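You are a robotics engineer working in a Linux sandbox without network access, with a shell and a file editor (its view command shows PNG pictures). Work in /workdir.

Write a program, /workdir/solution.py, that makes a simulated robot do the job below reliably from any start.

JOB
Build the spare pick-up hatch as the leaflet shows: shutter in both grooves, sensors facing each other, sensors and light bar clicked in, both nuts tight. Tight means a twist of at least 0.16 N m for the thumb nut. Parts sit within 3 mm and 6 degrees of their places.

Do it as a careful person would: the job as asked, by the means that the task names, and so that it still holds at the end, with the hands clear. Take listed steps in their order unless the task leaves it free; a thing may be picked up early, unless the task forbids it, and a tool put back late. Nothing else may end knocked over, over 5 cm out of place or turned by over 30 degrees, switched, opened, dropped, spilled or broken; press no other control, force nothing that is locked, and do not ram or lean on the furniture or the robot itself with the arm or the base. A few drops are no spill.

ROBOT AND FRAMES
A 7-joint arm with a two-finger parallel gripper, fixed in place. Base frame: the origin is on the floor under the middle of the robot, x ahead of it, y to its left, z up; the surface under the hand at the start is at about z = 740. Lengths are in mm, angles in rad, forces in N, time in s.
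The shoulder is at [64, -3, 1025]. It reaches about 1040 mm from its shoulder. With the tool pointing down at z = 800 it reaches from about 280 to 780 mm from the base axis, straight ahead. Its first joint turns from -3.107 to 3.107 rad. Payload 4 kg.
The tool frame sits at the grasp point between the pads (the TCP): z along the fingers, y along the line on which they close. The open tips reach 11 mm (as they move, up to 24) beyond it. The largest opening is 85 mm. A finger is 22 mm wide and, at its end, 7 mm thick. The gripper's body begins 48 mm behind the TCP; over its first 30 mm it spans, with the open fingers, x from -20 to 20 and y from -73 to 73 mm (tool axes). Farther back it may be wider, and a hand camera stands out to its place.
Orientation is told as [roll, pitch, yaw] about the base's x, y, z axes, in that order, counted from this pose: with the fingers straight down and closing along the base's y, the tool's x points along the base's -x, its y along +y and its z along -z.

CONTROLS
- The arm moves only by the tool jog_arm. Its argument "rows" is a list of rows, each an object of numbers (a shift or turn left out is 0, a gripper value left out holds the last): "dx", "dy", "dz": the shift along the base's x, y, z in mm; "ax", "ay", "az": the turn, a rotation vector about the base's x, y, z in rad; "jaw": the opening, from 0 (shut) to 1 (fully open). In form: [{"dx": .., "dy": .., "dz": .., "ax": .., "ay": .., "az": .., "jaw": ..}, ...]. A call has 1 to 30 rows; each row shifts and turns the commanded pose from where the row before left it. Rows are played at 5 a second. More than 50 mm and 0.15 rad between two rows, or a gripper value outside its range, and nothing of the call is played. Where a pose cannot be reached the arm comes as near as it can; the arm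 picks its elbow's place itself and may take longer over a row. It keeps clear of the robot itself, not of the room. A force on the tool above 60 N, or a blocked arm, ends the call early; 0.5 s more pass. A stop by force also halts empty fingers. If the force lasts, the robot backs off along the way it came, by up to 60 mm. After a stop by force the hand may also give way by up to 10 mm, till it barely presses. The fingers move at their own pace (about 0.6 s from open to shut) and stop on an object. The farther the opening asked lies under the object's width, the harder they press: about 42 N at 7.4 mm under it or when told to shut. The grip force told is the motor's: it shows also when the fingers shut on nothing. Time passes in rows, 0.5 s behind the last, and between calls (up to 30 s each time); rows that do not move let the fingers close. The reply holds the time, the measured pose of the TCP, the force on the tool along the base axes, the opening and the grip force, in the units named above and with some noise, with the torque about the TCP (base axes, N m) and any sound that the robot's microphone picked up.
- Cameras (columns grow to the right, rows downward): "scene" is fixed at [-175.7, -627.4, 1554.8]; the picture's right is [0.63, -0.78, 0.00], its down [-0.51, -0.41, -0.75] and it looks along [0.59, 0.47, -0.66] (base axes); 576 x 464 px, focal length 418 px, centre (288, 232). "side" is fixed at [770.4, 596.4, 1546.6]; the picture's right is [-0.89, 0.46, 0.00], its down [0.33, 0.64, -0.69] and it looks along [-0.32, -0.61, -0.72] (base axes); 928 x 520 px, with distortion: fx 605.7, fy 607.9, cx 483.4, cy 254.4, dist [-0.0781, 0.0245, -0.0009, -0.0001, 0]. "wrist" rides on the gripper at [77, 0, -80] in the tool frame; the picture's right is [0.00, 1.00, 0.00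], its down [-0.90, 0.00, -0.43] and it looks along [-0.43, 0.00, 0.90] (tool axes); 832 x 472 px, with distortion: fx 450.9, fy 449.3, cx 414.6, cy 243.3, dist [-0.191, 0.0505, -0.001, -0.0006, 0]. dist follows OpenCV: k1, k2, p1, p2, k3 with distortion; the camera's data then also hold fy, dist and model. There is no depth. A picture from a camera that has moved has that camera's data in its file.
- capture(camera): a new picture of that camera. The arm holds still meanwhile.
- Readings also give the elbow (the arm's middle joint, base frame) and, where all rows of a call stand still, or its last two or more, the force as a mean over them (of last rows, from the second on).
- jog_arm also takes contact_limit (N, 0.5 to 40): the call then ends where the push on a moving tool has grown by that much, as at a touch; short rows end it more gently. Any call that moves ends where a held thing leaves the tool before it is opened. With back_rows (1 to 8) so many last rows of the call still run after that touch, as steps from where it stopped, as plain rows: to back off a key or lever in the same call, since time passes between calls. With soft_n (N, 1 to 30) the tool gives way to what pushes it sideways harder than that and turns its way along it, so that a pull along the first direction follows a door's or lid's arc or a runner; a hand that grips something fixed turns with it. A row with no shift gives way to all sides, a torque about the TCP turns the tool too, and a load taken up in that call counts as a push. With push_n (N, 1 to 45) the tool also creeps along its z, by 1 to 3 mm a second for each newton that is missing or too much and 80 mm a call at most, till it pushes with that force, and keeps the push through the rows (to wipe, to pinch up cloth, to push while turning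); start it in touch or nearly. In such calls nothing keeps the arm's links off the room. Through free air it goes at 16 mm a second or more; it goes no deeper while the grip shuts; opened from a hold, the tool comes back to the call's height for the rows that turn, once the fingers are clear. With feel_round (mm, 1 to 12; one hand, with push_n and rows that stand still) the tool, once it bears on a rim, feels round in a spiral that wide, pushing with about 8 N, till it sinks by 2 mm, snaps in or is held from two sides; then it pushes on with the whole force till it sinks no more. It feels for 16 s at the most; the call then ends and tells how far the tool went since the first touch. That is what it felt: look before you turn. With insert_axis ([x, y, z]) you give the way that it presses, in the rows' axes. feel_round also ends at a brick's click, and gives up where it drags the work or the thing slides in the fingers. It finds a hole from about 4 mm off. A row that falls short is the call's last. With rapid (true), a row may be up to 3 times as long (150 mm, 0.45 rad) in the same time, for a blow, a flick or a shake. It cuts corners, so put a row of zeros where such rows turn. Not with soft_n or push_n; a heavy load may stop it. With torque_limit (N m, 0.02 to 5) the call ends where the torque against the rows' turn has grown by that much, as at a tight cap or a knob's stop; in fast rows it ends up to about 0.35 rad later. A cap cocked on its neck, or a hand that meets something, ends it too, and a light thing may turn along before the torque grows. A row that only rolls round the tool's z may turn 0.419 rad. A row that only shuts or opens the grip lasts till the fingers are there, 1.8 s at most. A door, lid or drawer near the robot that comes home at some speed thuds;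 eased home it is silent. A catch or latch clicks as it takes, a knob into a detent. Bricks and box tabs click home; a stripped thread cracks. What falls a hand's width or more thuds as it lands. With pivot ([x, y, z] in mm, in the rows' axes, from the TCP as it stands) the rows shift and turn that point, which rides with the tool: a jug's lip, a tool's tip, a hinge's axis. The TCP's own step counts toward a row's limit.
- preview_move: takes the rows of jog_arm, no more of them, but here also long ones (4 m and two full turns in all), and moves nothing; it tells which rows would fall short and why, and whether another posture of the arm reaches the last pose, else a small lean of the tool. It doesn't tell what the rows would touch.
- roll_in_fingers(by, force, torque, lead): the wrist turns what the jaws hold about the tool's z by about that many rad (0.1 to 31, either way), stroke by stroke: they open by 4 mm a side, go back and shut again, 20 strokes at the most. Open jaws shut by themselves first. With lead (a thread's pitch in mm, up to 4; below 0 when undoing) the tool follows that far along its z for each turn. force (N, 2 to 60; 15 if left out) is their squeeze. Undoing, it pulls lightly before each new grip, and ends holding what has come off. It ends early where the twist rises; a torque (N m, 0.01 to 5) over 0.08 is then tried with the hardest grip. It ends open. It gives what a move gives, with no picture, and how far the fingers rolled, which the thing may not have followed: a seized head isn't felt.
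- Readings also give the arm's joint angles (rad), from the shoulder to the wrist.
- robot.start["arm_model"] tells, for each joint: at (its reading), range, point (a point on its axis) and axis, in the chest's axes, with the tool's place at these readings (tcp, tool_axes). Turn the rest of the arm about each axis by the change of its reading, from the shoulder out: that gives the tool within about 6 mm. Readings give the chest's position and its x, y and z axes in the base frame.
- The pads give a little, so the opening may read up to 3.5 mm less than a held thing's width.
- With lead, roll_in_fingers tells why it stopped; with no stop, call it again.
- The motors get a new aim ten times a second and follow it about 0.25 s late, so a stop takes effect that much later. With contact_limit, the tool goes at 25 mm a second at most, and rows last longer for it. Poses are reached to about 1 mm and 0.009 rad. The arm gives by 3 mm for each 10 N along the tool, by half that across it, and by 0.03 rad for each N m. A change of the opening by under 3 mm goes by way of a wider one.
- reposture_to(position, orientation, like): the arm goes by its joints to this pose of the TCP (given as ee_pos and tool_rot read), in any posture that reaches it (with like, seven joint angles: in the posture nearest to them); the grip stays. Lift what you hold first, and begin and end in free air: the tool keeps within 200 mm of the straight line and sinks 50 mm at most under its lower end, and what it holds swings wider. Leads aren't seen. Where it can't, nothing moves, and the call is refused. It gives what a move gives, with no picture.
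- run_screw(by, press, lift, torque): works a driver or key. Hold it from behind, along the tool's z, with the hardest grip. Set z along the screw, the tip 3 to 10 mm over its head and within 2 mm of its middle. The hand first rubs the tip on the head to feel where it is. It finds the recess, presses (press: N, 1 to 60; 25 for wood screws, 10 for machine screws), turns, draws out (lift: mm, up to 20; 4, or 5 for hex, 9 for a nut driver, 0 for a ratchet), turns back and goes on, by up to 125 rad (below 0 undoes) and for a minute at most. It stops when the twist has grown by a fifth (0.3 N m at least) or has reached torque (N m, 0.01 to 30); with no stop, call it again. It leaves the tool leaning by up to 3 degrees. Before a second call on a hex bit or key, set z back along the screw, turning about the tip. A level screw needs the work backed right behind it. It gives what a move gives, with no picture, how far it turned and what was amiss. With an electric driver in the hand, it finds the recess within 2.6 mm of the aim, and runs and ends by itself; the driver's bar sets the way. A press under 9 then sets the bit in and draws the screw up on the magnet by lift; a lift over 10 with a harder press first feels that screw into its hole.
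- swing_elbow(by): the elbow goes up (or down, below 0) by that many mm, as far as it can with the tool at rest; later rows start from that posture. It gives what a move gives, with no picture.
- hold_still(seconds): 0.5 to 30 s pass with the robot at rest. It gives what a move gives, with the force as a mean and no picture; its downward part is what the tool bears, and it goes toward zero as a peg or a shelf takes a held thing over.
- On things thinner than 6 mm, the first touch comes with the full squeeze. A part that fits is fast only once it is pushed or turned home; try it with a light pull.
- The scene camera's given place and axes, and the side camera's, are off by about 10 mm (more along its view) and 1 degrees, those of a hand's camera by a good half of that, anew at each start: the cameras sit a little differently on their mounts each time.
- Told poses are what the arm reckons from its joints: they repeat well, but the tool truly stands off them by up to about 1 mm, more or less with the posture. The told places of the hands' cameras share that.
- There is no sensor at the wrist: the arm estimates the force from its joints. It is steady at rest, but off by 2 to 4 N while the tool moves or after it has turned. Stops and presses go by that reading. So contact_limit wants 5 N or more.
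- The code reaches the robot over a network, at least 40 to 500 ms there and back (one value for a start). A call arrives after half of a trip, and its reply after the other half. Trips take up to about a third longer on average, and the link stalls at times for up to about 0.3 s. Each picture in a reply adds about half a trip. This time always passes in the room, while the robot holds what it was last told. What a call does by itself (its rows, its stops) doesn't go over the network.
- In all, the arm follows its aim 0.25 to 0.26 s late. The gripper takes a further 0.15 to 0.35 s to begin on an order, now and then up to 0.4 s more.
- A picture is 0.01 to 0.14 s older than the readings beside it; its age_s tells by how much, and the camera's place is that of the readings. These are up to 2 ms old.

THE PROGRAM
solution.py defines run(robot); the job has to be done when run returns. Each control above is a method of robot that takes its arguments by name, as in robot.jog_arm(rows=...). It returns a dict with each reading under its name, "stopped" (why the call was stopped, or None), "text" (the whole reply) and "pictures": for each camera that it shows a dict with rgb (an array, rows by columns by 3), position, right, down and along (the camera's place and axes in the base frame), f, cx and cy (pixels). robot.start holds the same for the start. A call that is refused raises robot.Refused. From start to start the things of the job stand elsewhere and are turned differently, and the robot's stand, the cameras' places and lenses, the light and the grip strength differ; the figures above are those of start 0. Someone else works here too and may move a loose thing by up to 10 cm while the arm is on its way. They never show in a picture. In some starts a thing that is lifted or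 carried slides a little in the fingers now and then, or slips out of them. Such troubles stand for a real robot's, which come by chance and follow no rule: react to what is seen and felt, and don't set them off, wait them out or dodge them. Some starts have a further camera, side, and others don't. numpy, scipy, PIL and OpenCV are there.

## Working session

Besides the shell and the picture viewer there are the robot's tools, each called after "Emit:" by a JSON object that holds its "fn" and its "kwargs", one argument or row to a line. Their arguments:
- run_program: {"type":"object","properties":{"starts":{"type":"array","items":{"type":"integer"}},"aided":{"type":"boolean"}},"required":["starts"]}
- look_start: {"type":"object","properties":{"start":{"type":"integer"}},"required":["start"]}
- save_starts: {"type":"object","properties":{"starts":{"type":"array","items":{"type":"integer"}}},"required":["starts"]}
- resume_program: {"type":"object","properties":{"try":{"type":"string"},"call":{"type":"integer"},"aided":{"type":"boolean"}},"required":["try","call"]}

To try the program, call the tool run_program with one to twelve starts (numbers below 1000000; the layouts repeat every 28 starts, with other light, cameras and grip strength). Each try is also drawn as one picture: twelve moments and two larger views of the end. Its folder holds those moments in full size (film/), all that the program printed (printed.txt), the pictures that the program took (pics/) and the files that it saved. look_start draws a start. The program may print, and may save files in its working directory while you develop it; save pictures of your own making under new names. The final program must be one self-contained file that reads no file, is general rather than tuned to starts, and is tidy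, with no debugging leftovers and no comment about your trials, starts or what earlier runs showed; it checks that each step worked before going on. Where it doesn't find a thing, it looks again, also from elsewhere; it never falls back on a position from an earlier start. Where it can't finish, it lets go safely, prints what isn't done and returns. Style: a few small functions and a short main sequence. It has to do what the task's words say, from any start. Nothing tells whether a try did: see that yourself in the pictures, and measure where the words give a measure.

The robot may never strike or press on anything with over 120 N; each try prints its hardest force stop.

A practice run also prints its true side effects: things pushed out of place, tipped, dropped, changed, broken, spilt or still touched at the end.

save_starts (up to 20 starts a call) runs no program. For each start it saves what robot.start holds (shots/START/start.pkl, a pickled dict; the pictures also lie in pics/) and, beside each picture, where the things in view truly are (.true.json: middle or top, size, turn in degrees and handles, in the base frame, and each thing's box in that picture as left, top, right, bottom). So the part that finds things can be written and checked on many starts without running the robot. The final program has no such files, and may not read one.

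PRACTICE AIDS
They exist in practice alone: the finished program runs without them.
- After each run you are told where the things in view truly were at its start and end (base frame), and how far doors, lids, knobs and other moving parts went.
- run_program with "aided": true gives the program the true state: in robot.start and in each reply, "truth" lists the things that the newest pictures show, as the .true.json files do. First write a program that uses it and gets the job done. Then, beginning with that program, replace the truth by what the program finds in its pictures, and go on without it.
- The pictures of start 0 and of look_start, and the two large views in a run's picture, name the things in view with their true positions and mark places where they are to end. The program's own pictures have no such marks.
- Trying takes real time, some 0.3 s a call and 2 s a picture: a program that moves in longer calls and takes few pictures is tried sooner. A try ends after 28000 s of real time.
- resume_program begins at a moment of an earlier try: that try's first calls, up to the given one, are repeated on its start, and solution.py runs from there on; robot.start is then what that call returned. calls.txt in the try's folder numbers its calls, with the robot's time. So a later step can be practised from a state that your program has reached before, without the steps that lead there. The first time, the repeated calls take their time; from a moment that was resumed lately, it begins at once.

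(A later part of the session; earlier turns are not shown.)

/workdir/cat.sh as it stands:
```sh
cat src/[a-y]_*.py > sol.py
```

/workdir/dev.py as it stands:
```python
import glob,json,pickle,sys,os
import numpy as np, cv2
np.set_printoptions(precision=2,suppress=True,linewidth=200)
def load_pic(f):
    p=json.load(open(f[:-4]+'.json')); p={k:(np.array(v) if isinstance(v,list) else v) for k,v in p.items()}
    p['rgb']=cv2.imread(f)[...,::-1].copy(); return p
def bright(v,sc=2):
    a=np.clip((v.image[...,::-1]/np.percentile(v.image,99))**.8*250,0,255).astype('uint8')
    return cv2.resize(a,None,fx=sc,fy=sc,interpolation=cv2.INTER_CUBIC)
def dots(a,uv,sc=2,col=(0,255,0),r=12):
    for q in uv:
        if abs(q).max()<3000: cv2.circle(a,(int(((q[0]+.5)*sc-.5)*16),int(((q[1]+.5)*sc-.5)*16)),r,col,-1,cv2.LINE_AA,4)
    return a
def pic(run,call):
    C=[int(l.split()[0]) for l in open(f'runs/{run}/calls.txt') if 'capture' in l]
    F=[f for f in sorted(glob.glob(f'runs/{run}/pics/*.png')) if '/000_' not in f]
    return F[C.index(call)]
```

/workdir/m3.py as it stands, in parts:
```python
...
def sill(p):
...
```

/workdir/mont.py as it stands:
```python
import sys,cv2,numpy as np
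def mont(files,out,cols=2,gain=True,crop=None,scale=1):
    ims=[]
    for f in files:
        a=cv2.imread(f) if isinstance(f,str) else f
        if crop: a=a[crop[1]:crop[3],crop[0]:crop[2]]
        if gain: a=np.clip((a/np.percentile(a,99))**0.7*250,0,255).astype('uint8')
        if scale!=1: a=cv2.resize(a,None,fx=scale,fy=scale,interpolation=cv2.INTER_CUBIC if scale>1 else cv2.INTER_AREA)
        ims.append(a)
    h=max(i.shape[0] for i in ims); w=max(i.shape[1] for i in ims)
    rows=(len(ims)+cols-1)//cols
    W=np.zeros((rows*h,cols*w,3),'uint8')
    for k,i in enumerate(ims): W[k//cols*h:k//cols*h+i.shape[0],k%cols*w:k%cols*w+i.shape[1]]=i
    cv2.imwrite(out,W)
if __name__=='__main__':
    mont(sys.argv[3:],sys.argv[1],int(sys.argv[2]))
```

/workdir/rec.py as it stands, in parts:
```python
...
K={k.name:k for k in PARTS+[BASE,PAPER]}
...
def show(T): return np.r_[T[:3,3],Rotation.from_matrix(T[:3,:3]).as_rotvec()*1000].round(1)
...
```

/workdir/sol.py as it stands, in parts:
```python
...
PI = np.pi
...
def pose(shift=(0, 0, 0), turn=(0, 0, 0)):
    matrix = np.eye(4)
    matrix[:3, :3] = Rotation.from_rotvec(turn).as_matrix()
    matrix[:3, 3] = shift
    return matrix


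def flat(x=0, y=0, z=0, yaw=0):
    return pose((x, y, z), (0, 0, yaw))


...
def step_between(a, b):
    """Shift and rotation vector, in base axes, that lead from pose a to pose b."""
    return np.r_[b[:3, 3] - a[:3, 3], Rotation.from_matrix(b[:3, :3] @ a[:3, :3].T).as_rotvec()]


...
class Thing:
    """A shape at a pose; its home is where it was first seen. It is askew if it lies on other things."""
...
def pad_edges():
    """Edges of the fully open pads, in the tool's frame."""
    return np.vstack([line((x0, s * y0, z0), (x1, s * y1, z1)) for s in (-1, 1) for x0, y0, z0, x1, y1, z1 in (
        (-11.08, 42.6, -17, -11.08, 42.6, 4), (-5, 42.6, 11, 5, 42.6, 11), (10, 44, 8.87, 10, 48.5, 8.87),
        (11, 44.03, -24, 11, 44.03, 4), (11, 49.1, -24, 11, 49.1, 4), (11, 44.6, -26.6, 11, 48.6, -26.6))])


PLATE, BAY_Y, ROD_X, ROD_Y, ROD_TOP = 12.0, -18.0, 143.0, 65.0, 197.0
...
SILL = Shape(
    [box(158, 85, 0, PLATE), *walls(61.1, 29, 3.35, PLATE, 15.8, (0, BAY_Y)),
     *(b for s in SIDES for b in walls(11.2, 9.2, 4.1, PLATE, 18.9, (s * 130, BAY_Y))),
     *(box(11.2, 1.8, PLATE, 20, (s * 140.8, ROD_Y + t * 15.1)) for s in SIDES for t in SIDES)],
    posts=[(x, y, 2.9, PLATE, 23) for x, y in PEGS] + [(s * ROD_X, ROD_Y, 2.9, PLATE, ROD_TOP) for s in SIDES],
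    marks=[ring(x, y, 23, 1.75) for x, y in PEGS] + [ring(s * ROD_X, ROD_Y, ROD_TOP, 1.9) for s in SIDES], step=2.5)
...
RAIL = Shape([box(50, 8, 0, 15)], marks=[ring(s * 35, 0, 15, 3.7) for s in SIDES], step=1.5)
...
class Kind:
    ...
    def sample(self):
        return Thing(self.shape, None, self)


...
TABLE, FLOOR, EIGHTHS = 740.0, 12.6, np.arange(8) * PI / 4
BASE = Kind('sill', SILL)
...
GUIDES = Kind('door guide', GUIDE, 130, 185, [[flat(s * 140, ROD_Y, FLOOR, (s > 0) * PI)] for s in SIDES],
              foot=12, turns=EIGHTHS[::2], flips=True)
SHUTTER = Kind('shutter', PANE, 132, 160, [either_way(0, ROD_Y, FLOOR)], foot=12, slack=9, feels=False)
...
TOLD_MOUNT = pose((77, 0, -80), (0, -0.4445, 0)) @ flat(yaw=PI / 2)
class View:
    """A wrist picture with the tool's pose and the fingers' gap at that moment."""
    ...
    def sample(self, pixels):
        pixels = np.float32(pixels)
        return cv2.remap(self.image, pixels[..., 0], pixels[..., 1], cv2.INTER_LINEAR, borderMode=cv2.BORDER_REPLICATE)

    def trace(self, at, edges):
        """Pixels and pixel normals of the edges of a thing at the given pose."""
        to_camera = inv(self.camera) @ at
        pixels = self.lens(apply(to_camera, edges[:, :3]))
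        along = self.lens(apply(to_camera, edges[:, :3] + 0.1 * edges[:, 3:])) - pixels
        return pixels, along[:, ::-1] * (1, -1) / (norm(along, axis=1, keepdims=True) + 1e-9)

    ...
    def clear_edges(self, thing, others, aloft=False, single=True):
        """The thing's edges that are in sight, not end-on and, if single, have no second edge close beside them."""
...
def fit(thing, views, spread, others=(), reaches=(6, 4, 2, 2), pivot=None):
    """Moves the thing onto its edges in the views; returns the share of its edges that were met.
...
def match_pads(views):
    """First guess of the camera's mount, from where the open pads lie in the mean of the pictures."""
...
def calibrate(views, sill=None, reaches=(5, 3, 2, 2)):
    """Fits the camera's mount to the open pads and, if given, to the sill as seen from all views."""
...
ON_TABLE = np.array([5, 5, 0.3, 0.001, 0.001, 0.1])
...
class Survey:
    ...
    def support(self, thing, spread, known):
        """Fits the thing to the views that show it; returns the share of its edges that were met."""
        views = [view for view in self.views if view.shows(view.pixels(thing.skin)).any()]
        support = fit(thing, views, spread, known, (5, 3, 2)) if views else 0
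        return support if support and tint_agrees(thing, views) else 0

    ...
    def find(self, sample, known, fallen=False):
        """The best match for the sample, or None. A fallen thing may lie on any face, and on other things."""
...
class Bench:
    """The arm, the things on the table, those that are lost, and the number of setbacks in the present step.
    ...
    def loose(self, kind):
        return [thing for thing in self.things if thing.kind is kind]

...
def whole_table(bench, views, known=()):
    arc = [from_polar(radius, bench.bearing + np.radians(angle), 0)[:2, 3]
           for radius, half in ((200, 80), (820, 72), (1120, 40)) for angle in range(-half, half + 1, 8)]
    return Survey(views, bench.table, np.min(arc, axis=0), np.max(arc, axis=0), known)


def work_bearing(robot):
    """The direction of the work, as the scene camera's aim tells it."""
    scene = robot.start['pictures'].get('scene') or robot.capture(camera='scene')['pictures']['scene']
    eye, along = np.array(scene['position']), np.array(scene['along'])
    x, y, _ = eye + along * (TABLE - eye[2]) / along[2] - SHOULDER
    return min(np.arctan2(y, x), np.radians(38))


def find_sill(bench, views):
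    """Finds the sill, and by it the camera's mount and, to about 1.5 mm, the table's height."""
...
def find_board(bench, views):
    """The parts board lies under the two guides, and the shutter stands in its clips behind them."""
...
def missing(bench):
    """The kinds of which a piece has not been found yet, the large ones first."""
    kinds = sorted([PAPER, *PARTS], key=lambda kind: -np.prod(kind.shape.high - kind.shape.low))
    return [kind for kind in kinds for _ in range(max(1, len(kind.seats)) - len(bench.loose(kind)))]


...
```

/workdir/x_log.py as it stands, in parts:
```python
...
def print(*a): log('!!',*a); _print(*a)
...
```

View /workdir/runs/033_start308/film.png

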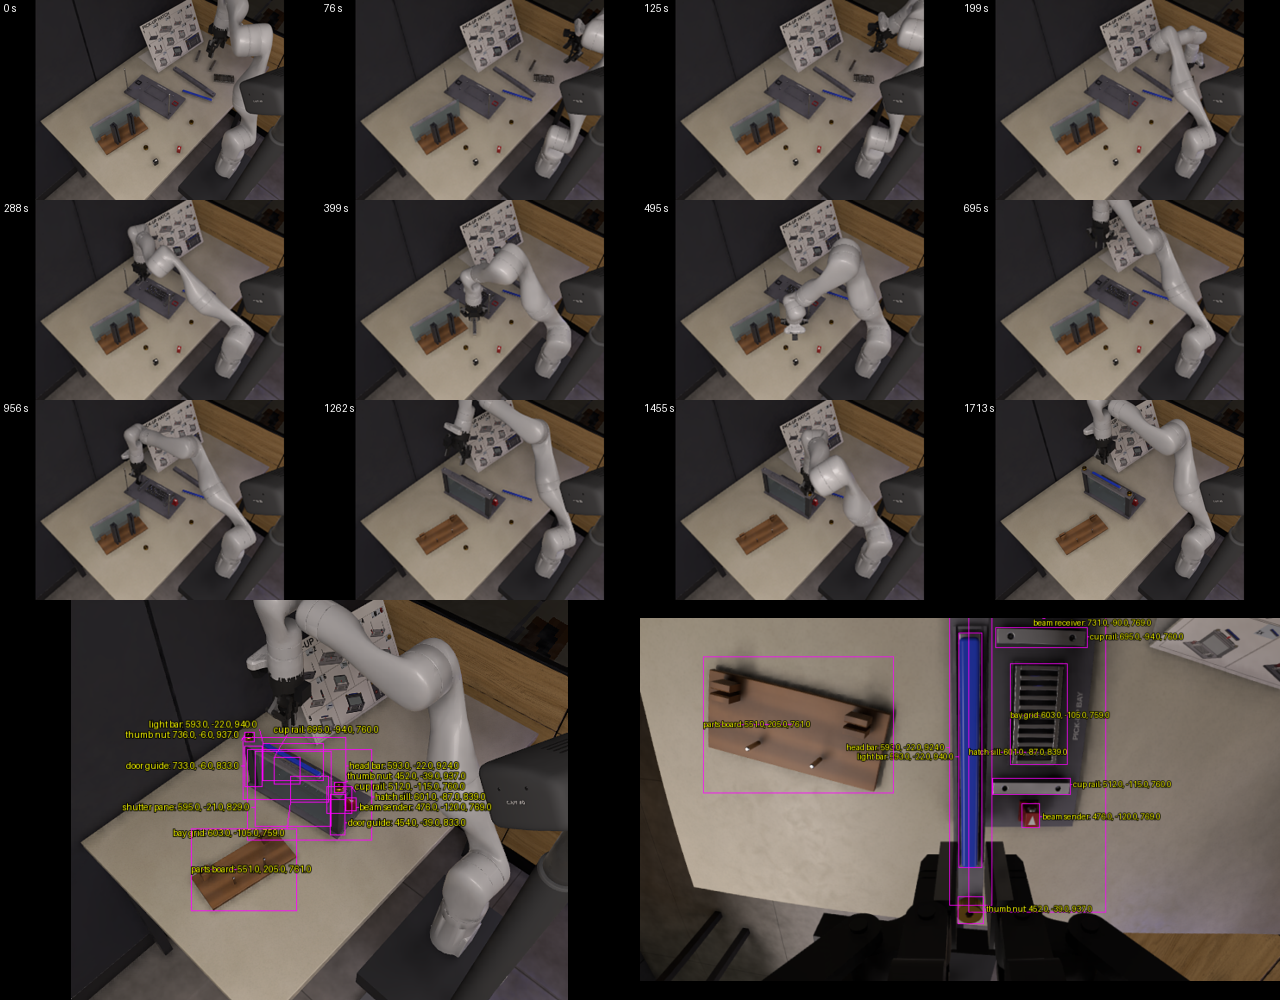

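```bash
cd /workdir && ls runs/033_start308/pics | head -150 | tr '\n' ' '; echo; sed -n 1,140p runs/033_start308/calls.txt | cut -c1-150; cat pm.py; cat rec.py | head -80
```

```text
000_scene.json 000_scene.png 000_side.json 000_side.png 000_wrist.json 000_wrist.png 006_wrist.json 006_wrist.png 009_wrist.json 009_wrist.png 011_wrist.json 011_wrist.png 014_wrist.json 014_wrist.png 016_wrist.json 016_wrist.png 018_wrist.json 018_wrist.png 021_wrist.json 021_wrist.png 023_wrist.json 023_wrist.png 026_wrist.json 026_wrist.png 030_wrist.json 030_wrist.png 033_wrist.json 033_wrist.png 035_wrist.json 035_wrist.png 037_wrist.json 037_wrist.png 040_wrist.json 040_wrist.png 042_wrist.json 042_wrist.png 044_wrist.json 044_wrist.png 047_wrist.json 047_wrist.png 049_wrist.json 049_wrist.png 053_wrist.json 053_wrist.png 055_wrist.json 055_wrist.png 058_wrist.json 058_wrist.png 060_wrist.json 060_wrist.png 062_wrist.json 062_wrist.png 065_wrist.json 065_wrist.png 067_wrist.json 067_wrist.png 069_wrist.json 069_wrist.png 072_wrist.json 072_wrist.png 079_wrist.json 079_wrist.png 083_wrist.json 083_wrist.png 088_wrist.json 088_wrist.png 091_wrist.json 091_wrist.png 094_wrist.json 094_wrist.png 098_wrist.json 098_wrist.png 101_wrist.json 101_wrist.png 105_wrist.json 105_wrist.png 109_wrist.json 109_wrist.png 112_wrist.json 112_wrist.png 115_wrist.json 115_wrist.png 118_wrist.json 118_wrist.png 121_wrist.json 121_wrist.png 125_wrist.json 125_wrist.png 128_wrist.json 128_wrist.png 132_wrist.json 132_wrist.png 136_wrist.json 136_wrist.png 138_wrist.json 138_wrist.png 141_wrist.json 141_wrist.png 144_wrist.json 144_wrist.png 148_wrist.json 148_wrist.png 154_wrist.json 154_wrist.png 156_wrist.json 156_wrist.png 158_wrist.json 158_wrist.png 163_wrist.json 163_wrist.png 169_wrist.json 169_wrist.png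 183_wrist.json 183_wrist.png 187_wrist.json 187_wrist.png 190_wrist.json 190_wrist.png 192_wrist.json 192_wrist.png 195_wrist.json 195_wrist.png 199_wrist.json 199_wrist.png 202_wrist.json 202_wrist.png 207_wrist.json 207_wrist.png 210_wrist.json 210_wrist.png 212_wrist.json 212_wrist.png 217_wrist.json 217_wrist.png 222_wrist.json 222_wrist.png 234_wrist.json 234_wrist.png 238_wrist.json 238_wrist.png 243_wrist.json 243_wrist.png 245_wrist.json 245_wrist.png 248_wrist.json 248_wrist.png 251_wrist.json 251_wrist.png 254_wrist.json 254_wrist.png 
1 1.1 s jog_arm
2 1.9 s jog_arm
3 15.2 s reposture_to
4 20.1 s jog_arm
5 20.3 s capture
6 22.5 s jog_arm
7 22.7 s capture
8 24.9 s jog_arm
9 25.1 s capture
10 27.2 s jog_arm
11 27.4 s capture
12 29.7 s jog_arm
13 29.9 s capture
14 32.1 s jog_arm
15 32.3 s capture
16 34.5 s jog_arm
17 34.6 s capture
18 36.8 s jog_arm
19 37.0 s capture
20 39.2 s jog_arm
21 39.3 s capture
22 76.2 s jog_arm
23 78.9 s jog_arm
24 79.1 s capture
25 81.3 s jog_arm
26 81.5 s capture
27 83.7 s jog_arm
28 83.9 s capture
29 86.1 s jog_arm
30 86.2 s capture
31 88.4 s jog_arm
32 88.6 s capture
33 90.8 s jog_arm
34 90.9 s capture
35 93.1 s jog_arm
36 93.3 s capture
37 95.5 s jog_arm
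38 95.7 s capture
39 97.8 s jog_arm
40 98.0 s capture
41 125.0 s jog_arm
42 128.3 s jog_arm
43 128.5 s capture
44 130.9 s jog_arm
45 131.1 s capture
46 134.2 s jog_arm
47 134.3 s capture
48 136.9 s jog_arm
49 137.1 s capture
50 139.7 s jog_arm
51 139.8 s capture
52 142.5 s jog_arm
53 142.6 s capture
54 145.2 s jog_arm
55 145.4 s capture
56 148.0 s jog_arm
57 148.2 s capture
58 151.2 s jog_arm
59 151.3 s capture
60 175.4 s jog_arm
61 182.5 s jog_arm
62 189.2 s jog_arm
63 193.4 s jog_arm
64 193.6 s capture
65 194.9 s jog_arm
66 197.0 s jog_arm
67 199.0 s jog_arm
68 199.2 s capture
69 200.9 s jog_arm
70 207.7 s jog_arm
71 209.4 s jog_arm
72 209.6 s capture
73 212.3 s jog_arm
74 212.5 s capture
75 213.8 s jog_arm
76 216.4 s jog_arm
77 216.6 s capture
78 226.9 s jog_arm
79 228.0 s jog_arm
80 228.1 s capture
81 230.4 s jog_arm
82 232.3 s jog_arm
83 232.4 s capture
84 234.4 s jog_arm
85 239.3 s jog_arm
86 239.5 s capture
87 241.1 s jog_arm
88 243.2 s jog_arm
89 244.7 s jog_arm
90 244.8 s capture
91 246.5 s jog_arm
92 251.5 s jog_arm
93 251.7 s capture
94 254.5 s jog_arm
95 254.7 s capture
96 256.0 s jog_arm
97 258.3 s jog_arm
98 258.5 s capture
99 263.6 s jog_arm
100 265.2 s jog_arm
101 265.4 s capture
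102 267.1 s jog_arm
103 269.1 s jog_arm
104 269.2 s capture
105 271.2 s jog_arm
106 276.1 s jog_arm
107 276.2 s capture
108 277.6 s jog_arm
109 279.7 s jog_arm
110 281.4 s jog_arm
111 281.5 s capture
112 283.2 s jog_arm
113 287.9 s jog_arm
114 288.1 s capture
115 290.9 s jog_arm
116 291.0 s capture
117 292.3 s jog_arm
118 294.9 s jog_arm
119 295.1 s capture
120 300.9 s jog_arm
121 302.2 s jog_arm
122 302.4 s capture
123 304.4 s jog_arm
124 306.3 s jog_arm
125 306.5 s capture
126 308.8 s jog_arm
127 310.7 s jog_arm
128 317.5 s jog_arm
129 320.5 s jog_arm
130 320.7 s capture
131 323.3 s jog_arm
132 323.5 s capture
133 326.1 s jog_arm
134 326.3 s capture
135 338.4 s jog_arm
136 345.4 s jog_arm
137 350.3 s jog_arm
138 350.4 s capture
139 352.9 s jog_arm
140 354.0 s jog_arm
from dev import *
from mont import mont
fs=[]
for a in sys.argv[1:]:
    r,c=a.split(':'); fs+=[pic(r,int(k)) for k in c.split(',')]
mont(fs,'v/a.png',2)
from dev import *
from sol import *
import sol
K={k.name:k for k in PARTS+[BASE,PAPER]}
def records(run):
    R=[]; f=open(f'runs/{run}/fits.pkl','rb')
    while True:
        try: R.append(pickle.load(f))
        except EOFError: break
    for r in R: r['run']=run
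    return R
def mk(n,p): return Thing(K[n].shape if n in K else BOARD,p,K.get(n))
_V={}
def view(r):
    View.mount=r['mount']; k=r['run'],r['call']
    if k not in _V:
        if len(_V)>40: _V.clear()
        _V[k]=View(load_pic(pic(*k)),r['gap'])
    return _V[k]
def others(r): return [mk(n,p) for n,p in r['others']]
def show(T): return np.r_[T[:3,3],Rotation.from_matrix(T[:3,:3]).as_rotvec()*1000].round(1)
def holds(run):
    S=[]; R=records(run)
    for i,r in enumerate(R):
        if r['held']:
            if not S or not np.array_equal(S[-1][-1]['grip'],r['grip']) or (not R[i-1]['held'] and R[i-1]['name']==r['name']): S.append([])
            S[-1].append(r)
    return S
def draw(r,at,sc=2,aloft=None):
    v=view(r); a=bright(v,sc); t=mk(r['name'],at)
    return dots(a,v.trace(at,v.clear_edges(t,others(r),r['held']))[0],sc,r=8*sc)
```

```bash
cd /workdir && sed -n 330,362p solution.py; ls; ls src; cat mk.sh; cat src/x_log.py; cat ed.py; cat lg.sh
```

```text
    Kind('bay grid', GRID, 5.5, 4, [either_way(0, BAY_Y, FLOOR)]),
    Kind('cup rail', RAIL, 4, 11, [either_way(s * 92, BAY_Y, FLOOR, PI / 2) for s in SIDES], flips=True),
    Kind('sender', SENSOR, 12, 7, [[flat(-130, BAY_Y, FLOOR)]], tint=(0, True), clicks=True),
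    Kind('receiver', SENSOR, 12, 7, [[flat(130, BAY_Y, FLOOR, PI)]], tint=(0, False), clicks=True),
    GUIDES,
    SHUTTER,
    Kind('head bar', HEAD, 3, 25, [either_way(0, ROD_Y, FLOOR + 160)]),
    NUTS,
    Kind('light bar', LIGHT, 7, 5, [either_way(0, ROD_Y, FLOOR + 178)], tint=(2, True), clicks=True)]

# ---------------------------------------------------------------- pictures

TOLD_MOUNT = pose((77, 0, -80), (0, -0.4445, 0)) @ flat(yaw=PI / 2)


class View:
    """A wrist picture with the tool's pose and the fingers' gap at that moment."""
    mount = TOLD_MOUNT

    def __init__(self, picture, gap):
        told = np.eye(4)
        told[:3, :3] = Rotation.from_matrix(np.c_[picture['right'], picture['down'], picture['along']]).as_matrix()
        told[:3, 3] = picture['position']
        self.tool, self.gap = told @ inv(TOLD_MOUNT), gap
        self.focal = np.array([picture['f'], picture.get('fy', picture['f'])])
        self.centre = np.array([picture['cx'], picture['cy']])
        self.dist = np.array(picture.get('dist', np.zeros(5)), float)
        self.image = cv2.GaussianBlur(np.float32(picture['rgb']), (0, 0), 0.6)
        self.grain = float(np.median(norm(self.image[:, 2:] - self.image[:, :-2], axis=2))) + 0.5

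    @property
    def camera(self):
        return self.tool @ View.mount
base0.py
cal0.pkl
cal9.pkl
cat.sh
dev.py
ds.py
ed.py
fs.py
h1.py
h2.py
h3.py
last.sh
lg.sh
m0.py
m1.py
m2.py
m3.py
m4.py
m5.py
m6.py
m7.py
m8.py
m9.py
mc1.pkl
mc2.pkl
mc99.pkl
mk.sh
mont.py
o1.txt
o2.txt
ov.py
pics
pm.py
rec.py
runs
shots
sol.py
solution.py
src
src_v15
src_v27
src_v29
src_v31
src_v32
src_v33
start0
t1.py
t10.py
t11.py
t12.py
t13.py
t14.py
t15.py
t16.py
t17.py
t18.py
t19.py
t2.py
t20.py
t21.py
t22.py
t23.py
t24.py
t25.py
t26.py
t27.py
t28.py
t29.py
t2b.py
t3.py
t30.py
t31.py
t32.py
t33.py
t34.py
t35.py
t36.py
t37.py
t38.py
t39.py
t4.py
t40.py
t41.py
t42.py
t43.py
t44.py
t5.py
t6.py
t7.py
t8.py
t9.py
truth.py
tw.py
v
x1.py
x2.py
x3.py
x4.py
x5.py
x6.py
x7.py
x_log.py
z1.py
a_geometry.py
b_parts.py
c_vision.py
d_search.py
e_arm.py
f_plan.py
g_bench.py
h_find.py
i_job.py
sh cat.sh; cat sol.py x_log.py > solution.py; python -c "import ast;ast.parse(open('solution.py').read())"; python -m pyflakes sol.py 2>/dev/null; rm -f log.txt
def sub(p,*pairs):
    s=open(p).read()
    for a,b in zip(pairs[::2],pairs[1::2]):
        assert s.count(a)==1,(p,a,s.count(a)); s=s.replace(a,b)
    open(p,'w').write(s)
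# lg.sh run from-pattern [n] [width]
grep -v '^  File\|^    [a-z~^]\|^      *[~^a-z]' runs/$1/log.txt | sed -n "/$2/,\$p" | sed -e "s/{'contact_limit': \([0-9]*\)}/c\1/" -e "s/{'push_n.*}/FEEL/" -e "s/{'by.*}//" -e 's/ T \[[^]]*\]//' -e 's/  */ /g' | cut -c1-${4:-190} | head -${3:-80}cat: src/x_log.py: No such file or directory
```

```bash
cd /workdir && cat dev.py; cat x_log.py; grep -n capture runs/033_start308/calls.txt | sed -n 28,110p | awk '{printf "%s ", $1" "$2}' | sed 's/[0-9]*://g'; python pm.py 033_start308:83,104,125,138
```

```text
import glob,json,pickle,sys,os
import numpy as np, cv2
np.set_printoptions(precision=2,suppress=True,linewidth=200)
def load_pic(f):
    p=json.load(open(f[:-4]+'.json')); p={k:(np.array(v) if isinstance(v,list) else v) for k,v in p.items()}
    p['rgb']=cv2.imread(f)[...,::-1].copy(); return p
def bright(v,sc=2):
    a=np.clip((v.image[...,::-1]/np.percentile(v.image,99))**.8*250,0,255).astype('uint8')
    return cv2.resize(a,None,fx=sc,fy=sc,interpolation=cv2.INTER_CUBIC)
def dots(a,uv,sc=2,col=(0,255,0),r=12):
    for q in uv:
        if abs(q).max()<3000: cv2.circle(a,(int(((q[0]+.5)*sc-.5)*16),int(((q[1]+.5)*sc-.5)*16)),r,col,-1,cv2.LINE_AA,4)
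    return a
def pic(run,call):
    C=[int(l.split()[0]) for l in open(f'runs/{run}/calls.txt') if 'capture' in l]
    F=[f for f in sorted(glob.glob(f'runs/{run}/pics/*.png')) if '/000_' not in f]
    return F[C.index(call)]


import time as _time
np.set_printoptions(precision=2,suppress=True,linewidth=200)
_STD=('time','ee_pos','tool_rot','wrist_force','ft_torque','finger_gap','grip_force','joint angles','elbow','chest position','chest axes','truth','mean force')
class Logged:
    def __init__(s,robot,verbose=False): s.r=robot; s.n=0; s.start=robot.start; s.Refused=robot.Refused; s.verbose=verbose; s.last=[]; s.pics=0; s.t0=_time.time(); s.t=0
    def __getattr__(s,name):
        f=getattr(s.r,name)
        def call(**kw):
            r=f(**kw); s.n+=1; s.t=r.get('time',s.t)
            if name=='capture': s.pics+=1; s.last=r.get('truth',[]); return r
            _print(s.n,name[:4],len(kw.get('rows',[])),r.get('time'),r.get('ee_pos'),'F',r.get('wrist_force'),'gap',r.get('finger_gap'),r.get('grip_force'),'J',r.get('joint angles'),file=_ALL,flush=True)
            extra=[l.split('; the commanded')[0].replace('the force on the tool changed by as much as was asked','touch') for l in r['text'].split('\n') if l.split(':')[0] not in _STD and not l.startswith('joints allow')]
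            if s.verbose or (extra and not(len(extra)==1 and extra[0].endswith('touch'))):
                k={a:b for a,b in kw.items() if a not in('rows','position','orientation','like')}
                log(f'   #{s.n}',name[:4],len(kw.get('rows',[])),k if k else '',r.get('time'),r.get('ee_pos'),'F',r.get('wrist_force'),'T',r.get('ft_torque'),'gap',r.get('finger_gap'),r.get('grip_force'),*extra)
            return r
        return call
_LOG=open('log.txt','w'); _ALL=open('all.txt','w')
_print=print
def log(*a): _print(*a,file=_LOG,flush=True)
def print(*a): log('!!',*a); _print(*a)
def show(T): return np.r_[T[:3,3],Rotation.from_matrix(T[:3,:3]).as_rotvec()*1000].round(1)
def nm(t): return t.kind.name if t.kind else 'board'
import pickle as _pk
_REC=open('fits.pkl','wb')
_TN={'beam sender':'sender','beam receiver':'receiver','shutter pane':'shutter','hatch sill':'sill','shutter pane':'shutter'}
_SEATED=[]
def _truth(self,thing,view):
    r=self.arm.robot; mid=apply(thing.pose,(thing.shape.low+thing.shape.high)/2+(1.5*(thing.shape is SENSOR),0,0))
    T=sorted([t for t in r.last if _TN.get(t['name'],t['name'])==nm(thing)],key=lambda t:norm(mid-t['centre']))[:1]
    return T,(['true-est',(view.tool[:3,:3].T@(T[0]['centre']-mid)).round(1),'tilt',T[0].get('tilt')] if T else [])
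def _rec(self,thing,view,old,s,T,what):
    held=thing is self.held
    _pk.dump(dict(call=self.arm.robot.n,what=what,name=nm(thing),held=held,old=old,new=thing.pose,support=s,gap=view.gap,mount=View.mount,others=[(nm(t),t.pose) for t in self.others(thing)],truth=T,seated=list(_SEATED),grip=self.grip.tool if held else None,pinch=self.grip.pinch if held else None),_REC); _REC.flush()
_joined=Shape.joined
def joined(self,other,seat,at):
    _SEATED.append(([k.name for k in PARTS if k.shape is other][0],at)); log('  seated',show(at)); return _joined(self,other,seat,at)
Shape.joined=joined
_look=Arm.look
def look(self): self.view=_look(self); return self.view
Arm.look=look
_refit=Bench.refit
def refit(self,thing,view,*a,**k):
    old=thing.pose; s=_refit(self,thing,view,*a,**k); T,tr=_truth(self,thing,view); _rec(self,thing,view,old,s,T,'refit')
    log(f'  #{self.arm.robot.n} fit',nm(thing),f'{s:.2f}',show(inv(old)@thing.pose),*tr); return s
Bench.refit=refit
_check=Bench.check_hold
def check_hold(self):
    view=out=_check(self); s=0; old=view.tool@self.gripped.pose; T,tr=_truth(self,self.held,view); _rec(self,self.held,view,old,s,T,'check'); p=self.grip.pinch
    log(f'  #{self.arm.robot.n} hold',show(inv(old@p)@self.held.pose@p)[[0,2,4]],*tr); return out
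Bench.check_hold=check_hold
_memo=Bench.memorise_hold
def memorise_hold(self):
    h=self.hold; _memo(self); s=0; view=self.arm.view; old=view.tool@h; T,tr=_truth(self,self.held,view); _rec(self,self.held,view,old,s,T,'memo'); p=self.grip.pinch
    log(f'  #{self.arm.robot.n} memo',f'{s:.2f}',len(self.gripped.shape.edges),show(inv(old@p)@self.held.pose@p)[[0,2,4]],*tr); return s
Bench.memorise_hold=memorise_hold
def _traced(owner,name,before=None,after=None):
    f=owner[name] if isinstance(owner,dict) else getattr(owner,name)
    def g(*a,**k):
        if before: before(*a,**k)
        r=f(*a,**k)
        if after: after(r,*a,**k)
        return r
    if isinstance(owner,dict): owner[name]=g
    else: setattr(owner,name,g)
def _things(b): log('things',[(nm(t),*t.pose[:2,3].round().astype(int).tolist(),round(np.degrees(np.arctan2(t.pose[1,0],t.pose[0,0])))) for t in b.things],'table',b.table,'mount',show(inv(TOLD_MOUNT)@View.mount))
_traced(globals(),'survey',after=lambda r,b:_things(b))
_traced(globals(),'find_again',after=lambda r,b,*a,**k:log('found again',nm(r),'call',b.arm.robot.n,show(r.pose),'up',r.footing[:3,2],'askew',r.askew,[(t['centre'],t.get('tilt'),t['foot_top_z']) for t in b.arm.robot.last if _TN.get(t['name'],t['name'])==nm(r)]))
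_traced(globals(),'build_in',before=lambda b,p,*a:log('==',nm(p),show(p.pose),'call',b.arm.robot.n,'t',b.arm.robot.t))
_traced(Planner,'carrying',after=lambda r,*a:log('  fetch to',r and show(r[1])))
_traced(Planner,'drag',after=lambda r,p,sp,s,*a:log('  shift',nm(s),r[0][:3,3],r[1],'gone',step_between(s.home,s.pose),'span',sp(s.pose)))
_traced(Bench,'take',before=lambda b,p,g:log('  take w',g.width,g.opening,'tool',g.tool[:3,3].round(1),'axis',g.approach[:3,2].round(2),'wrist',np.array(wrist_state(p.pose@g.approach))))
_traced(Bench,'lower',after=lambda r,b,seat,h,*a:log(f'  lower to {h}: {r:.1f}',show(inv(b.sill.pose@seat)@b.held.pose),'F',b.arm.reply['wrist_force']))
_run=run
def run(robot):
    robot=Logged(robot)
    try: _run(robot)
    except Exception:
        import traceback; log(traceback.format_exc()); _print(traceback.format_exc()[-300:])
    finally: log('wall',round(_time.time()-robot.t0),'sim',robot.t,'cpu',round(_time.process_time()),'calls',robot.n,'pics',robot.pics)
64 193.6 68 199.2 72 209.6 74 212.5 77 216.6 80 228.1 83 232.4 86 239.5 90 244.8 93 251.7 95 254.7 98 258.5 101 265.4 104 269.2 107 276.2 111 281.5 114 288.1 116 291.0 119 295.1 122 302.4 125 306.5 130 320.7 132 323.5 134 326.3 138 350.4 143 357.7 155 399.1 159 404.1 162 411.3 164 414.2 167 418.0 170 425.3 173 429.4 178 443.8 180 446.5 182 449.3 186 470.3 191 477.5 202 509.7 206 515.0 210 529.9 212 532.8 215 536.9 218 544.2 221 548.4 226 562.5 228 565.3 230 568.1 234 592.5 239 599.9 250 633.5 254 638.6 257 645.6 259 648.5 262 652.4 265 659.8 268 663.7 272 673.1 274 675.9 276 678.7 280 700.2 284 705.3 293 728.1 297 733.2 300 741.3 302 744.1 305 748.3 308 754.9 311 759.0 316 773.2 318 775.9 320 778.7 324 797.5 328 802.8 339 835.0 343 840.1 346 845.5 348 848.4 351 852.4 354 859.3 357 863.4 360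 872.1 365 879.1 
```

View /workdir/v/a.png

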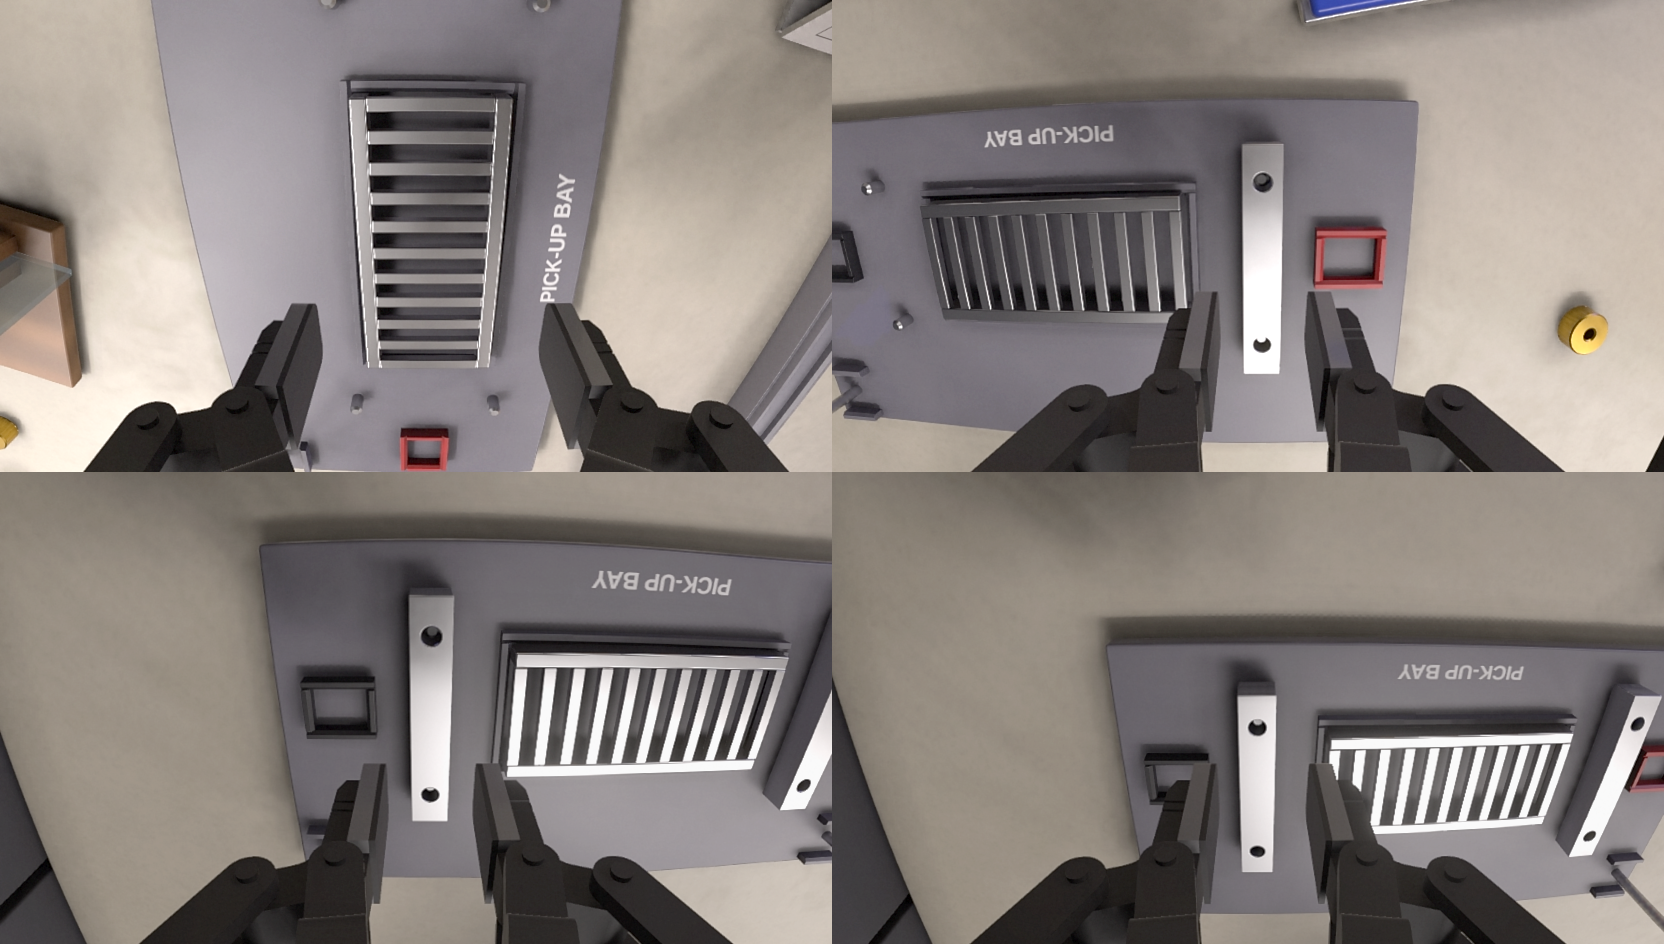

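```bash
cd /workdir && cat > t45.py <<'E'
from rec import *
run=sys.argv[1]
C=[int(l.split()[0]) for l in open(f'runs/{run}/calls.txt') if 'capture' in l]
views=[View(load_pic(pic(run,c)),85.3) for c in C[:9]]
class B: pass
b=B(); b.table=TABLE; b.sill=None; b.things=[]
sc=load_pic(f'runs/{run}/pics/000_scene.png')
class R: start={'pictures':{'scene':sc}}
b.bearing=work_bearing(R)
View.mount=match_pads(views); print('pads',show(inv(TOLD_MOUNT)@View.mount))
calibrate(views); print('cal',show(inv(TOLD_MOUNT)@View.mount))
find_sill(b,views); print('sill',show(inv(TOLD_MOUNT)@View.mount),show(b.sill.pose),b.table)
print('grain',[round(v.grain,1) for v in views])
pickle.dump((View.mount,b.sill.pose,b.table),open(f'cal_{run}.pkl','wb'))
table=whole_table(b,views)
for kind in [k for k in missing(Bench.__new__(Bench)) ] if 0 else []: pass
b.loose=lambda kind:[t for t in b.things if t.kind is kind]
for kind in [kind for kind in missing(b) if kind is not SHUTTER]:
    t=table.find(kind.sample(),b.things); print(kind.name,t and show(t.pose), t and round(table.support(t,ON_TABLE,b.things),2))
    b.things+=filter(None,[t])
    if kind is GUIDES and len(b.loose(GUIDES))==2: find_board(b,views)
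print([k.name for k in missing(b)])
E
python t45.py 033_start308
```

```text
pads [ -4.9   2.1 -14.2   0.    0.    0. ]
cal [ -2.8   1.8 -13.8  -4.4 -15.2   0.9]
sill [ -2.5   1.7 -13.8  -5.2 -17.2   1.8] [601.3 -88.2 737.6   0.    0.  116.3] 737.5591583281058
grain [2.5, 2.5, 2.2, 2.1, 1.9, 1.8, 1.9, 1.9, 2.0]
leaflet None None
head bar [ 504.2 -323.6  737.1   -0.4    0.  3118.8] 0.98
door guide [ 529.5  254.   749.3    0.3   -0.9 3138.9] 0.93
door guide [ 514.3  166.3  749.4    0.2   -0.3 2796.6] 0.88
bay grid [ 382.4 -463.4  737.    -0.     0.1  618. ] 0.89
light bar [ 422.2 -252.1  737.4   -0.     0.   337.8] 0.95
cup rail [ 618.8 -513.8  737.3    0.1   -0.  1992.7] 0.88
cup rail [ 498.6 -506.5  737.4    0.1   -0.  1831.7] 0.83
sender [  277.1    79.2   736.6    -0.1     0.1 -1088.8] 0.97
receiver [ 315.5  205.3  737.2    0.1    0.1 1320.8] 0.94
thumb nut [ 407.4  178.1  737.5   -0.    -0.  1700.1] 0.92
thumb nut [ 335.   -92.7  737.2    0.    -0.  1012.5] 0.92
['leaflet']
```

```bash
cd /workdir && cat > t46.py <<'E'
from rec import *
from mont import mont
run='033_start308'
View.mount,sp,table=pickle.load(open(f'cal_{run}.pkl','rb'))
C=[int(l.split()[0]) for l in open(f'runs/{run}/calls.txt') if 'capture' in l]
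views=[View(load_pic(pic(run,c)),85.3) for c in C[:27]]
for c,v in zip(C,views):
    s=Thing(SILL,sp.copy(),BASE)
    n=len(v.clear_edges(s,()))
    if n>200:
        sup=fit(s,[v],np.array([9,9,9,.001,.001,.1]),(),(5,3,2,2)); print(c,n,round(sup,2),show(s.pose),show(v.camera)[:3])
for c,gap in ((83,67),(104,27),(125,27),(138,40)):
    v=View(load_pic(pic(run,c)),gap)
    s=Thing(SILL,sp.copy(),BASE)
    sup=fit(s,[v],np.array([9,9,9,.001,.001,.1]),(),(6,5,3,2,2)); print(c,round(sup,2),show(s.pose))
    if c>100:
        r=Thing(RAIL,s.pose@flat((-92 if c==104 else 92),BAY_Y,FLOOR,PI/2),K['cup rail']); seat=r.pose.copy()
        sup=fit(r,[v],np.array([3,3,3,.01,.01,.1]),[s],(6,5,3,2,2)); print('  rail',round(sup,2),step_between(seat,r.pose))
    a=bright(v,2); dots(a,v.trace(s.pose,v.clear_edges(s,()))[0],2)
    if c>100: dots(a,v.trace(r.pose,v.clear_edges(r,[s]))[0],2,(0,0,255))
    cv2.imwrite(f'v/b{c}.png',a)
v=views[4]; a=bright(v,2); s=Thing(SILL,sp,BASE); dots(a,v.trace(s.pose,v.clear_edges(s,()))[0],2); dots(a,v.trace(v.tool,pad_edges())[0],2,(0,0,255)); cv2.imwrite('v/a.png',a)
E
python t46.py
```

```text
11 728 0.94 [601.2 -88.3 735.8   0.1   0.2 116.2] [ 454.8 -181.3 1191.5]
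13 766 0.96 [601.3 -88.1 736.    0.6  -0.1 115.5] [ 490.2  -65.3 1192.5]
15 298 0.83 [601.5 -88.5 736.3   0.    0.  117.6] [ 492.1   55.8 1192.6]
30 724 0.95 [600.4 -87.9 736.1   0.1   0.2 116.1] [ 457.3 -181.9 1193.5]
32 773 0.95 [600.1 -87.9 736.    0.6  -0.  115.4] [ 492.6  -65.5 1193.2]
34 535 0.89 [600.4 -88.5 736.2   0.1   0.4 117. ] [ 493.3   55.8 1193.8]
47 318 0.96 [600.  -87.9 736.8  -0.    0.1 114.6] [ 535.9 -406.5 1193.3]
49 558 0.88 [600.6 -88.3 737.1   0.2   0.  117.2] [ 629.  -260.9 1194. ]
51 902 0.95 [600.2 -88.3 736.2   0.8   0.4 118.7] [ 679.   -93.4 1194.1]
53 590 0.91 [600.3 -88.3 735.9  -0.1   0.4 116.7] [ 680.8   81.  1193.9]
83 0.65 [601.8 -87.9 736.7   0.    0.  117.7]
104 0.74 [601.  -86.4 736.4   0.4  -0.1 116.1]
  rail 0.99 [-0.11  0.02  0.92 -0.   -0.   -0.  ]
125 0.67 [601.2 -86.2 736.7   0.4   0.  117.8]
  rail 0.99 [-0.02  0.31  1.14 -0.01 -0.    0.  ]
138 0.74 [600.2 -85.7 736.9  -0.    0.  117.4]
  rail 1.0 [ 1.03 -0.16  0.75 -0.01 -0.    0.  ]
```

View /workdir/v/a.png

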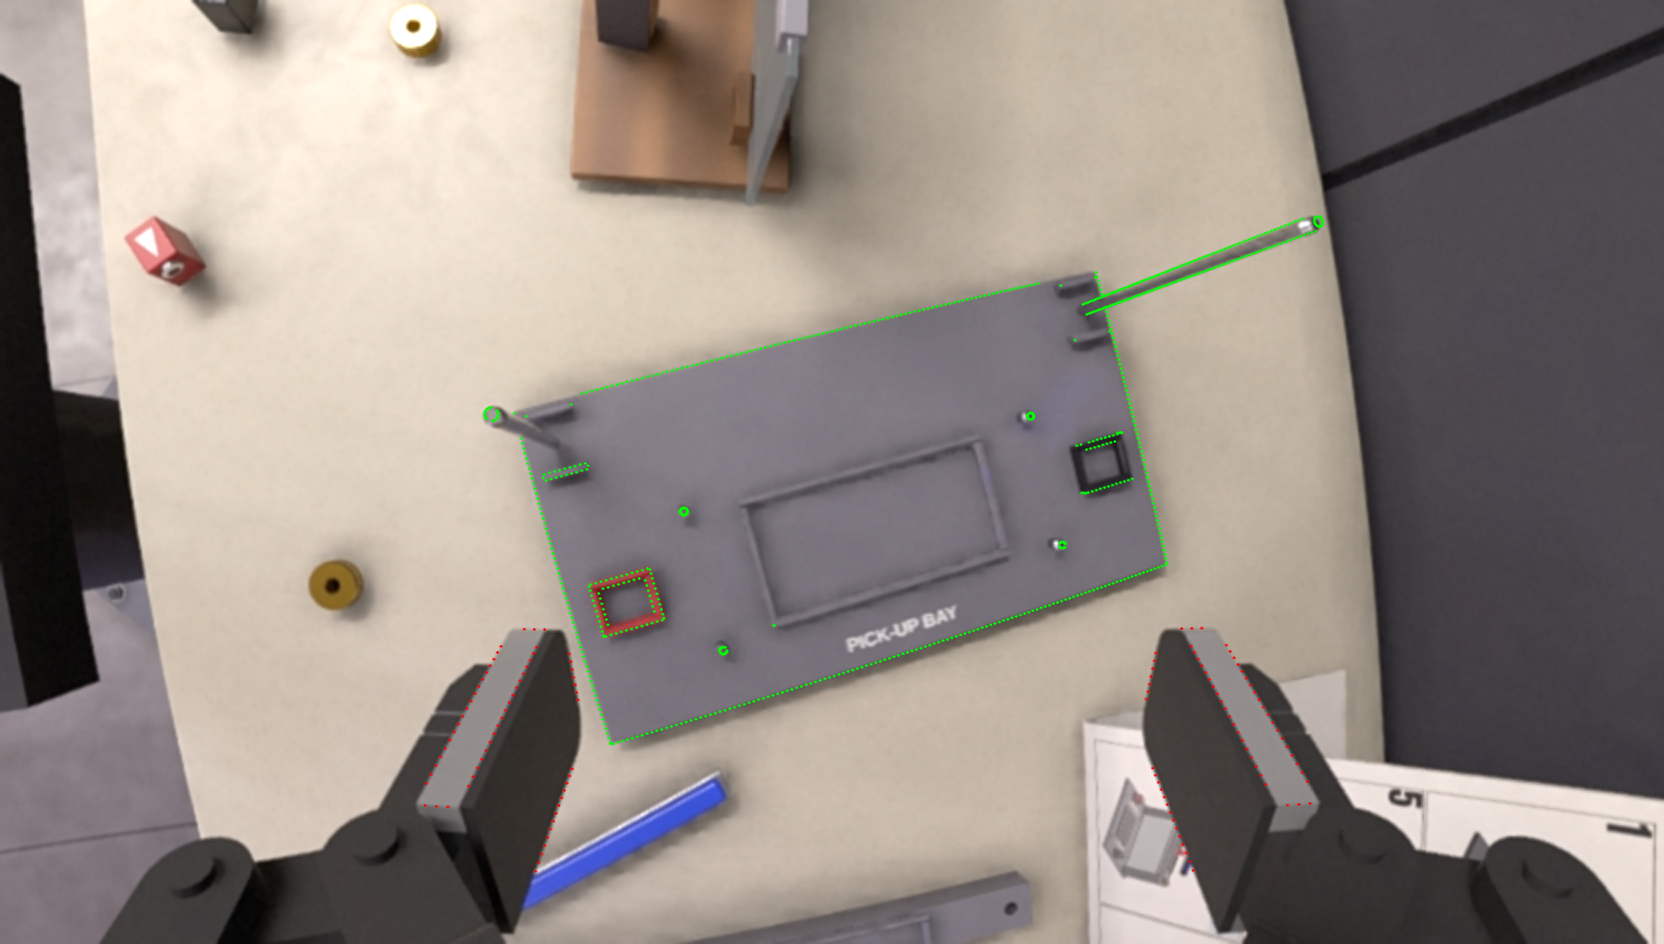

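```bash
cd /workdir && sh mk.sh && md5sum sol.py
```

```text
0cd10e0f88fa6acfac06f6e618a203f5  sol.py
```

Emit:
{"fn": "run_program", "kwargs": {
  "starts": [308,300],
  "aided": true
}}

```text
start 308: the program ran to its end; ended at 1456 s after 502 calls; force stops 0; side effects: none; picture: runs/034_start308/film.png
truly, at the start (base frame, mm): hatch sill middle [601.0, -87.0, 839.0], turned 7.0 degrees; door guide middle [529.0, 255.0, 832.0], turned -180.0 degrees; cup rail middle [620.0, -514.0, 747.0], turned -156.0 degrees; door guide middle [514.0, 167.0, 832.0], turned 160.0 degrees; cup rail middle [499.0, -506.0, 747.0], turned -165.0 degrees; bay grid middle [386.0, -466.0, 746.0], turned 36.0 degrees; shutter pane middle [584.0, 200.0, 828.0], turned -100.0 degrees; head bar middle [505.0, -323.0, 751.0], turned -1.0 degrees; beam sender middle [277.0, 78.0, 756.0], turned -63.0 degrees; beam receiver middle [316.0, 207.0, 756.0], turned -104.0 degrees; thumb nut middle [335.0, -91.0, 746.0], turned 136.0 degrees; thumb nut middle [407.0, 180.0, 746.0], turned 57.0 degrees; light bar middle [423.0, -251.0, 748.0], turned -161.0 degrees
truly, at the end (base frame, mm): hatch sill middle [601.0, -87.0, 839.0], turned 7.0 degrees; door guide middle [732.0, -6.0, 833.0], turned -174.0 degrees; cup rail middle [694.0, -94.0, 760.0], turned -173.0 degrees; door guide middle [564.0, 230.0, 764.0], turned -10.0 degrees; cup rail middle [511.0, -116.0, 760.0], turned -173.0 degrees; bay grid middle [603.0, -106.0, 759.0], turned -173.0 degrees; shutter pane middle [592.0, -22.0, 829.0], turned -173.0 degrees; head bar middle [594.0, -23.0, 924.0], turned 6.0 degrees; beam sender middle [476.0, -120.0, 769.0], turned 7.0 degrees; beam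 receiver middle [731.0, -90.0, 769.0], turned 7.0 degrees; thumb nut middle [736.0, -6.0, 937.0], turned -94.0 degrees; thumb nut middle [452.0, -39.0, 937.0], turned -171.0 degrees; light bar middle [594.0, -23.0, 940.0], turned -174.0 degrees; parts board middle [552.0, 206.0, 761.0], turned -100.0 degrees
door guide: it does not sit in its place
door guide: it does not go into its place
door guide: it faces the other way
door guide: it does not go into its place
door guide: it faces the other way
The hatch is built.

start 300: the program ran to its end; ended at 983 s after 327 calls; force stops 0; side effects: none; picture: runs/034_start300/film.png
truly, at the start (base frame, mm): hatch sill middle [483.0, -97.0, 839.0], turned -91.0 degrees; door guide middle [547.0, 279.0, 832.0], turned 165.0 degrees; cup rail middle [543.0, -418.0, 747.0], turned -157.0 degrees; door guide middle [510.0, 198.0, 832.0], turned 145.0 degrees; cup rail middle [494.0, -596.0, 747.0], turned 142.0 degrees; bay grid middle [390.0, -473.0, 746.0], turned -69.0 degrees; shutter pane middle [587.0, 212.0, 828.0], turned -115.0 degrees; head bar middle [417.0, -324.0, 751.0], turned -5.0 degrees; beam sender middle [322.0, -79.0, 756.0], turned -27.0 degrees; beam receiver middle [361.0, 43.0, 756.0], turned -75.0 degrees; thumb nut middle [356.0, 296.0, 746.0], turned 166.0 degrees; thumb nut middle [360.0, -14.0, 746.0], turned 147.0 degrees; light bar middle [610.0, -499.0, 748.0], turned 89.0 degrees
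truly, at the end (base frame, mm): hatch sill middle [483.0, -97.0, 839.0], turned -91.0 degrees; door guide middle [544.0, -239.0, 833.0], turned 90.0 degrees; cup rail middle [463.0, -189.0, 760.0], turned -91.0 degrees; door guide middle [551.0, 41.0, 833.0], turned -92.0 degrees; cup rail middle [467.0, -5.0, 760.0], turned 89.0 degrees; bay grid middle [465.0, -97.0, 759.0], turned -91.0 degrees; shutter pane middle [548.0, -99.0, 829.0], turned 89.0 degrees; head bar middle [548.0, -98.0, 924.0], turned -91.0 degrees; beam sender middle [468.0, 32.0, 769.0], turned -91.0 degrees; beam receiver middle [462.0, -225.0, 769.0], turned -91.0 degrees; thumb nut middle [544.0, -242.0, 937.0], turned -171.0 degrees; thumb nut middle [551.0, 44.0, 937.0], turned -107.0 degrees; light bar middle [548.0, -98.0, 940.0], turned 89.0 degrees; hatch leaflet middle [786.0, -369.0, 873.0], turned -94.0 degrees
bay grid: the sill is not where it was
The hatch is built.
```

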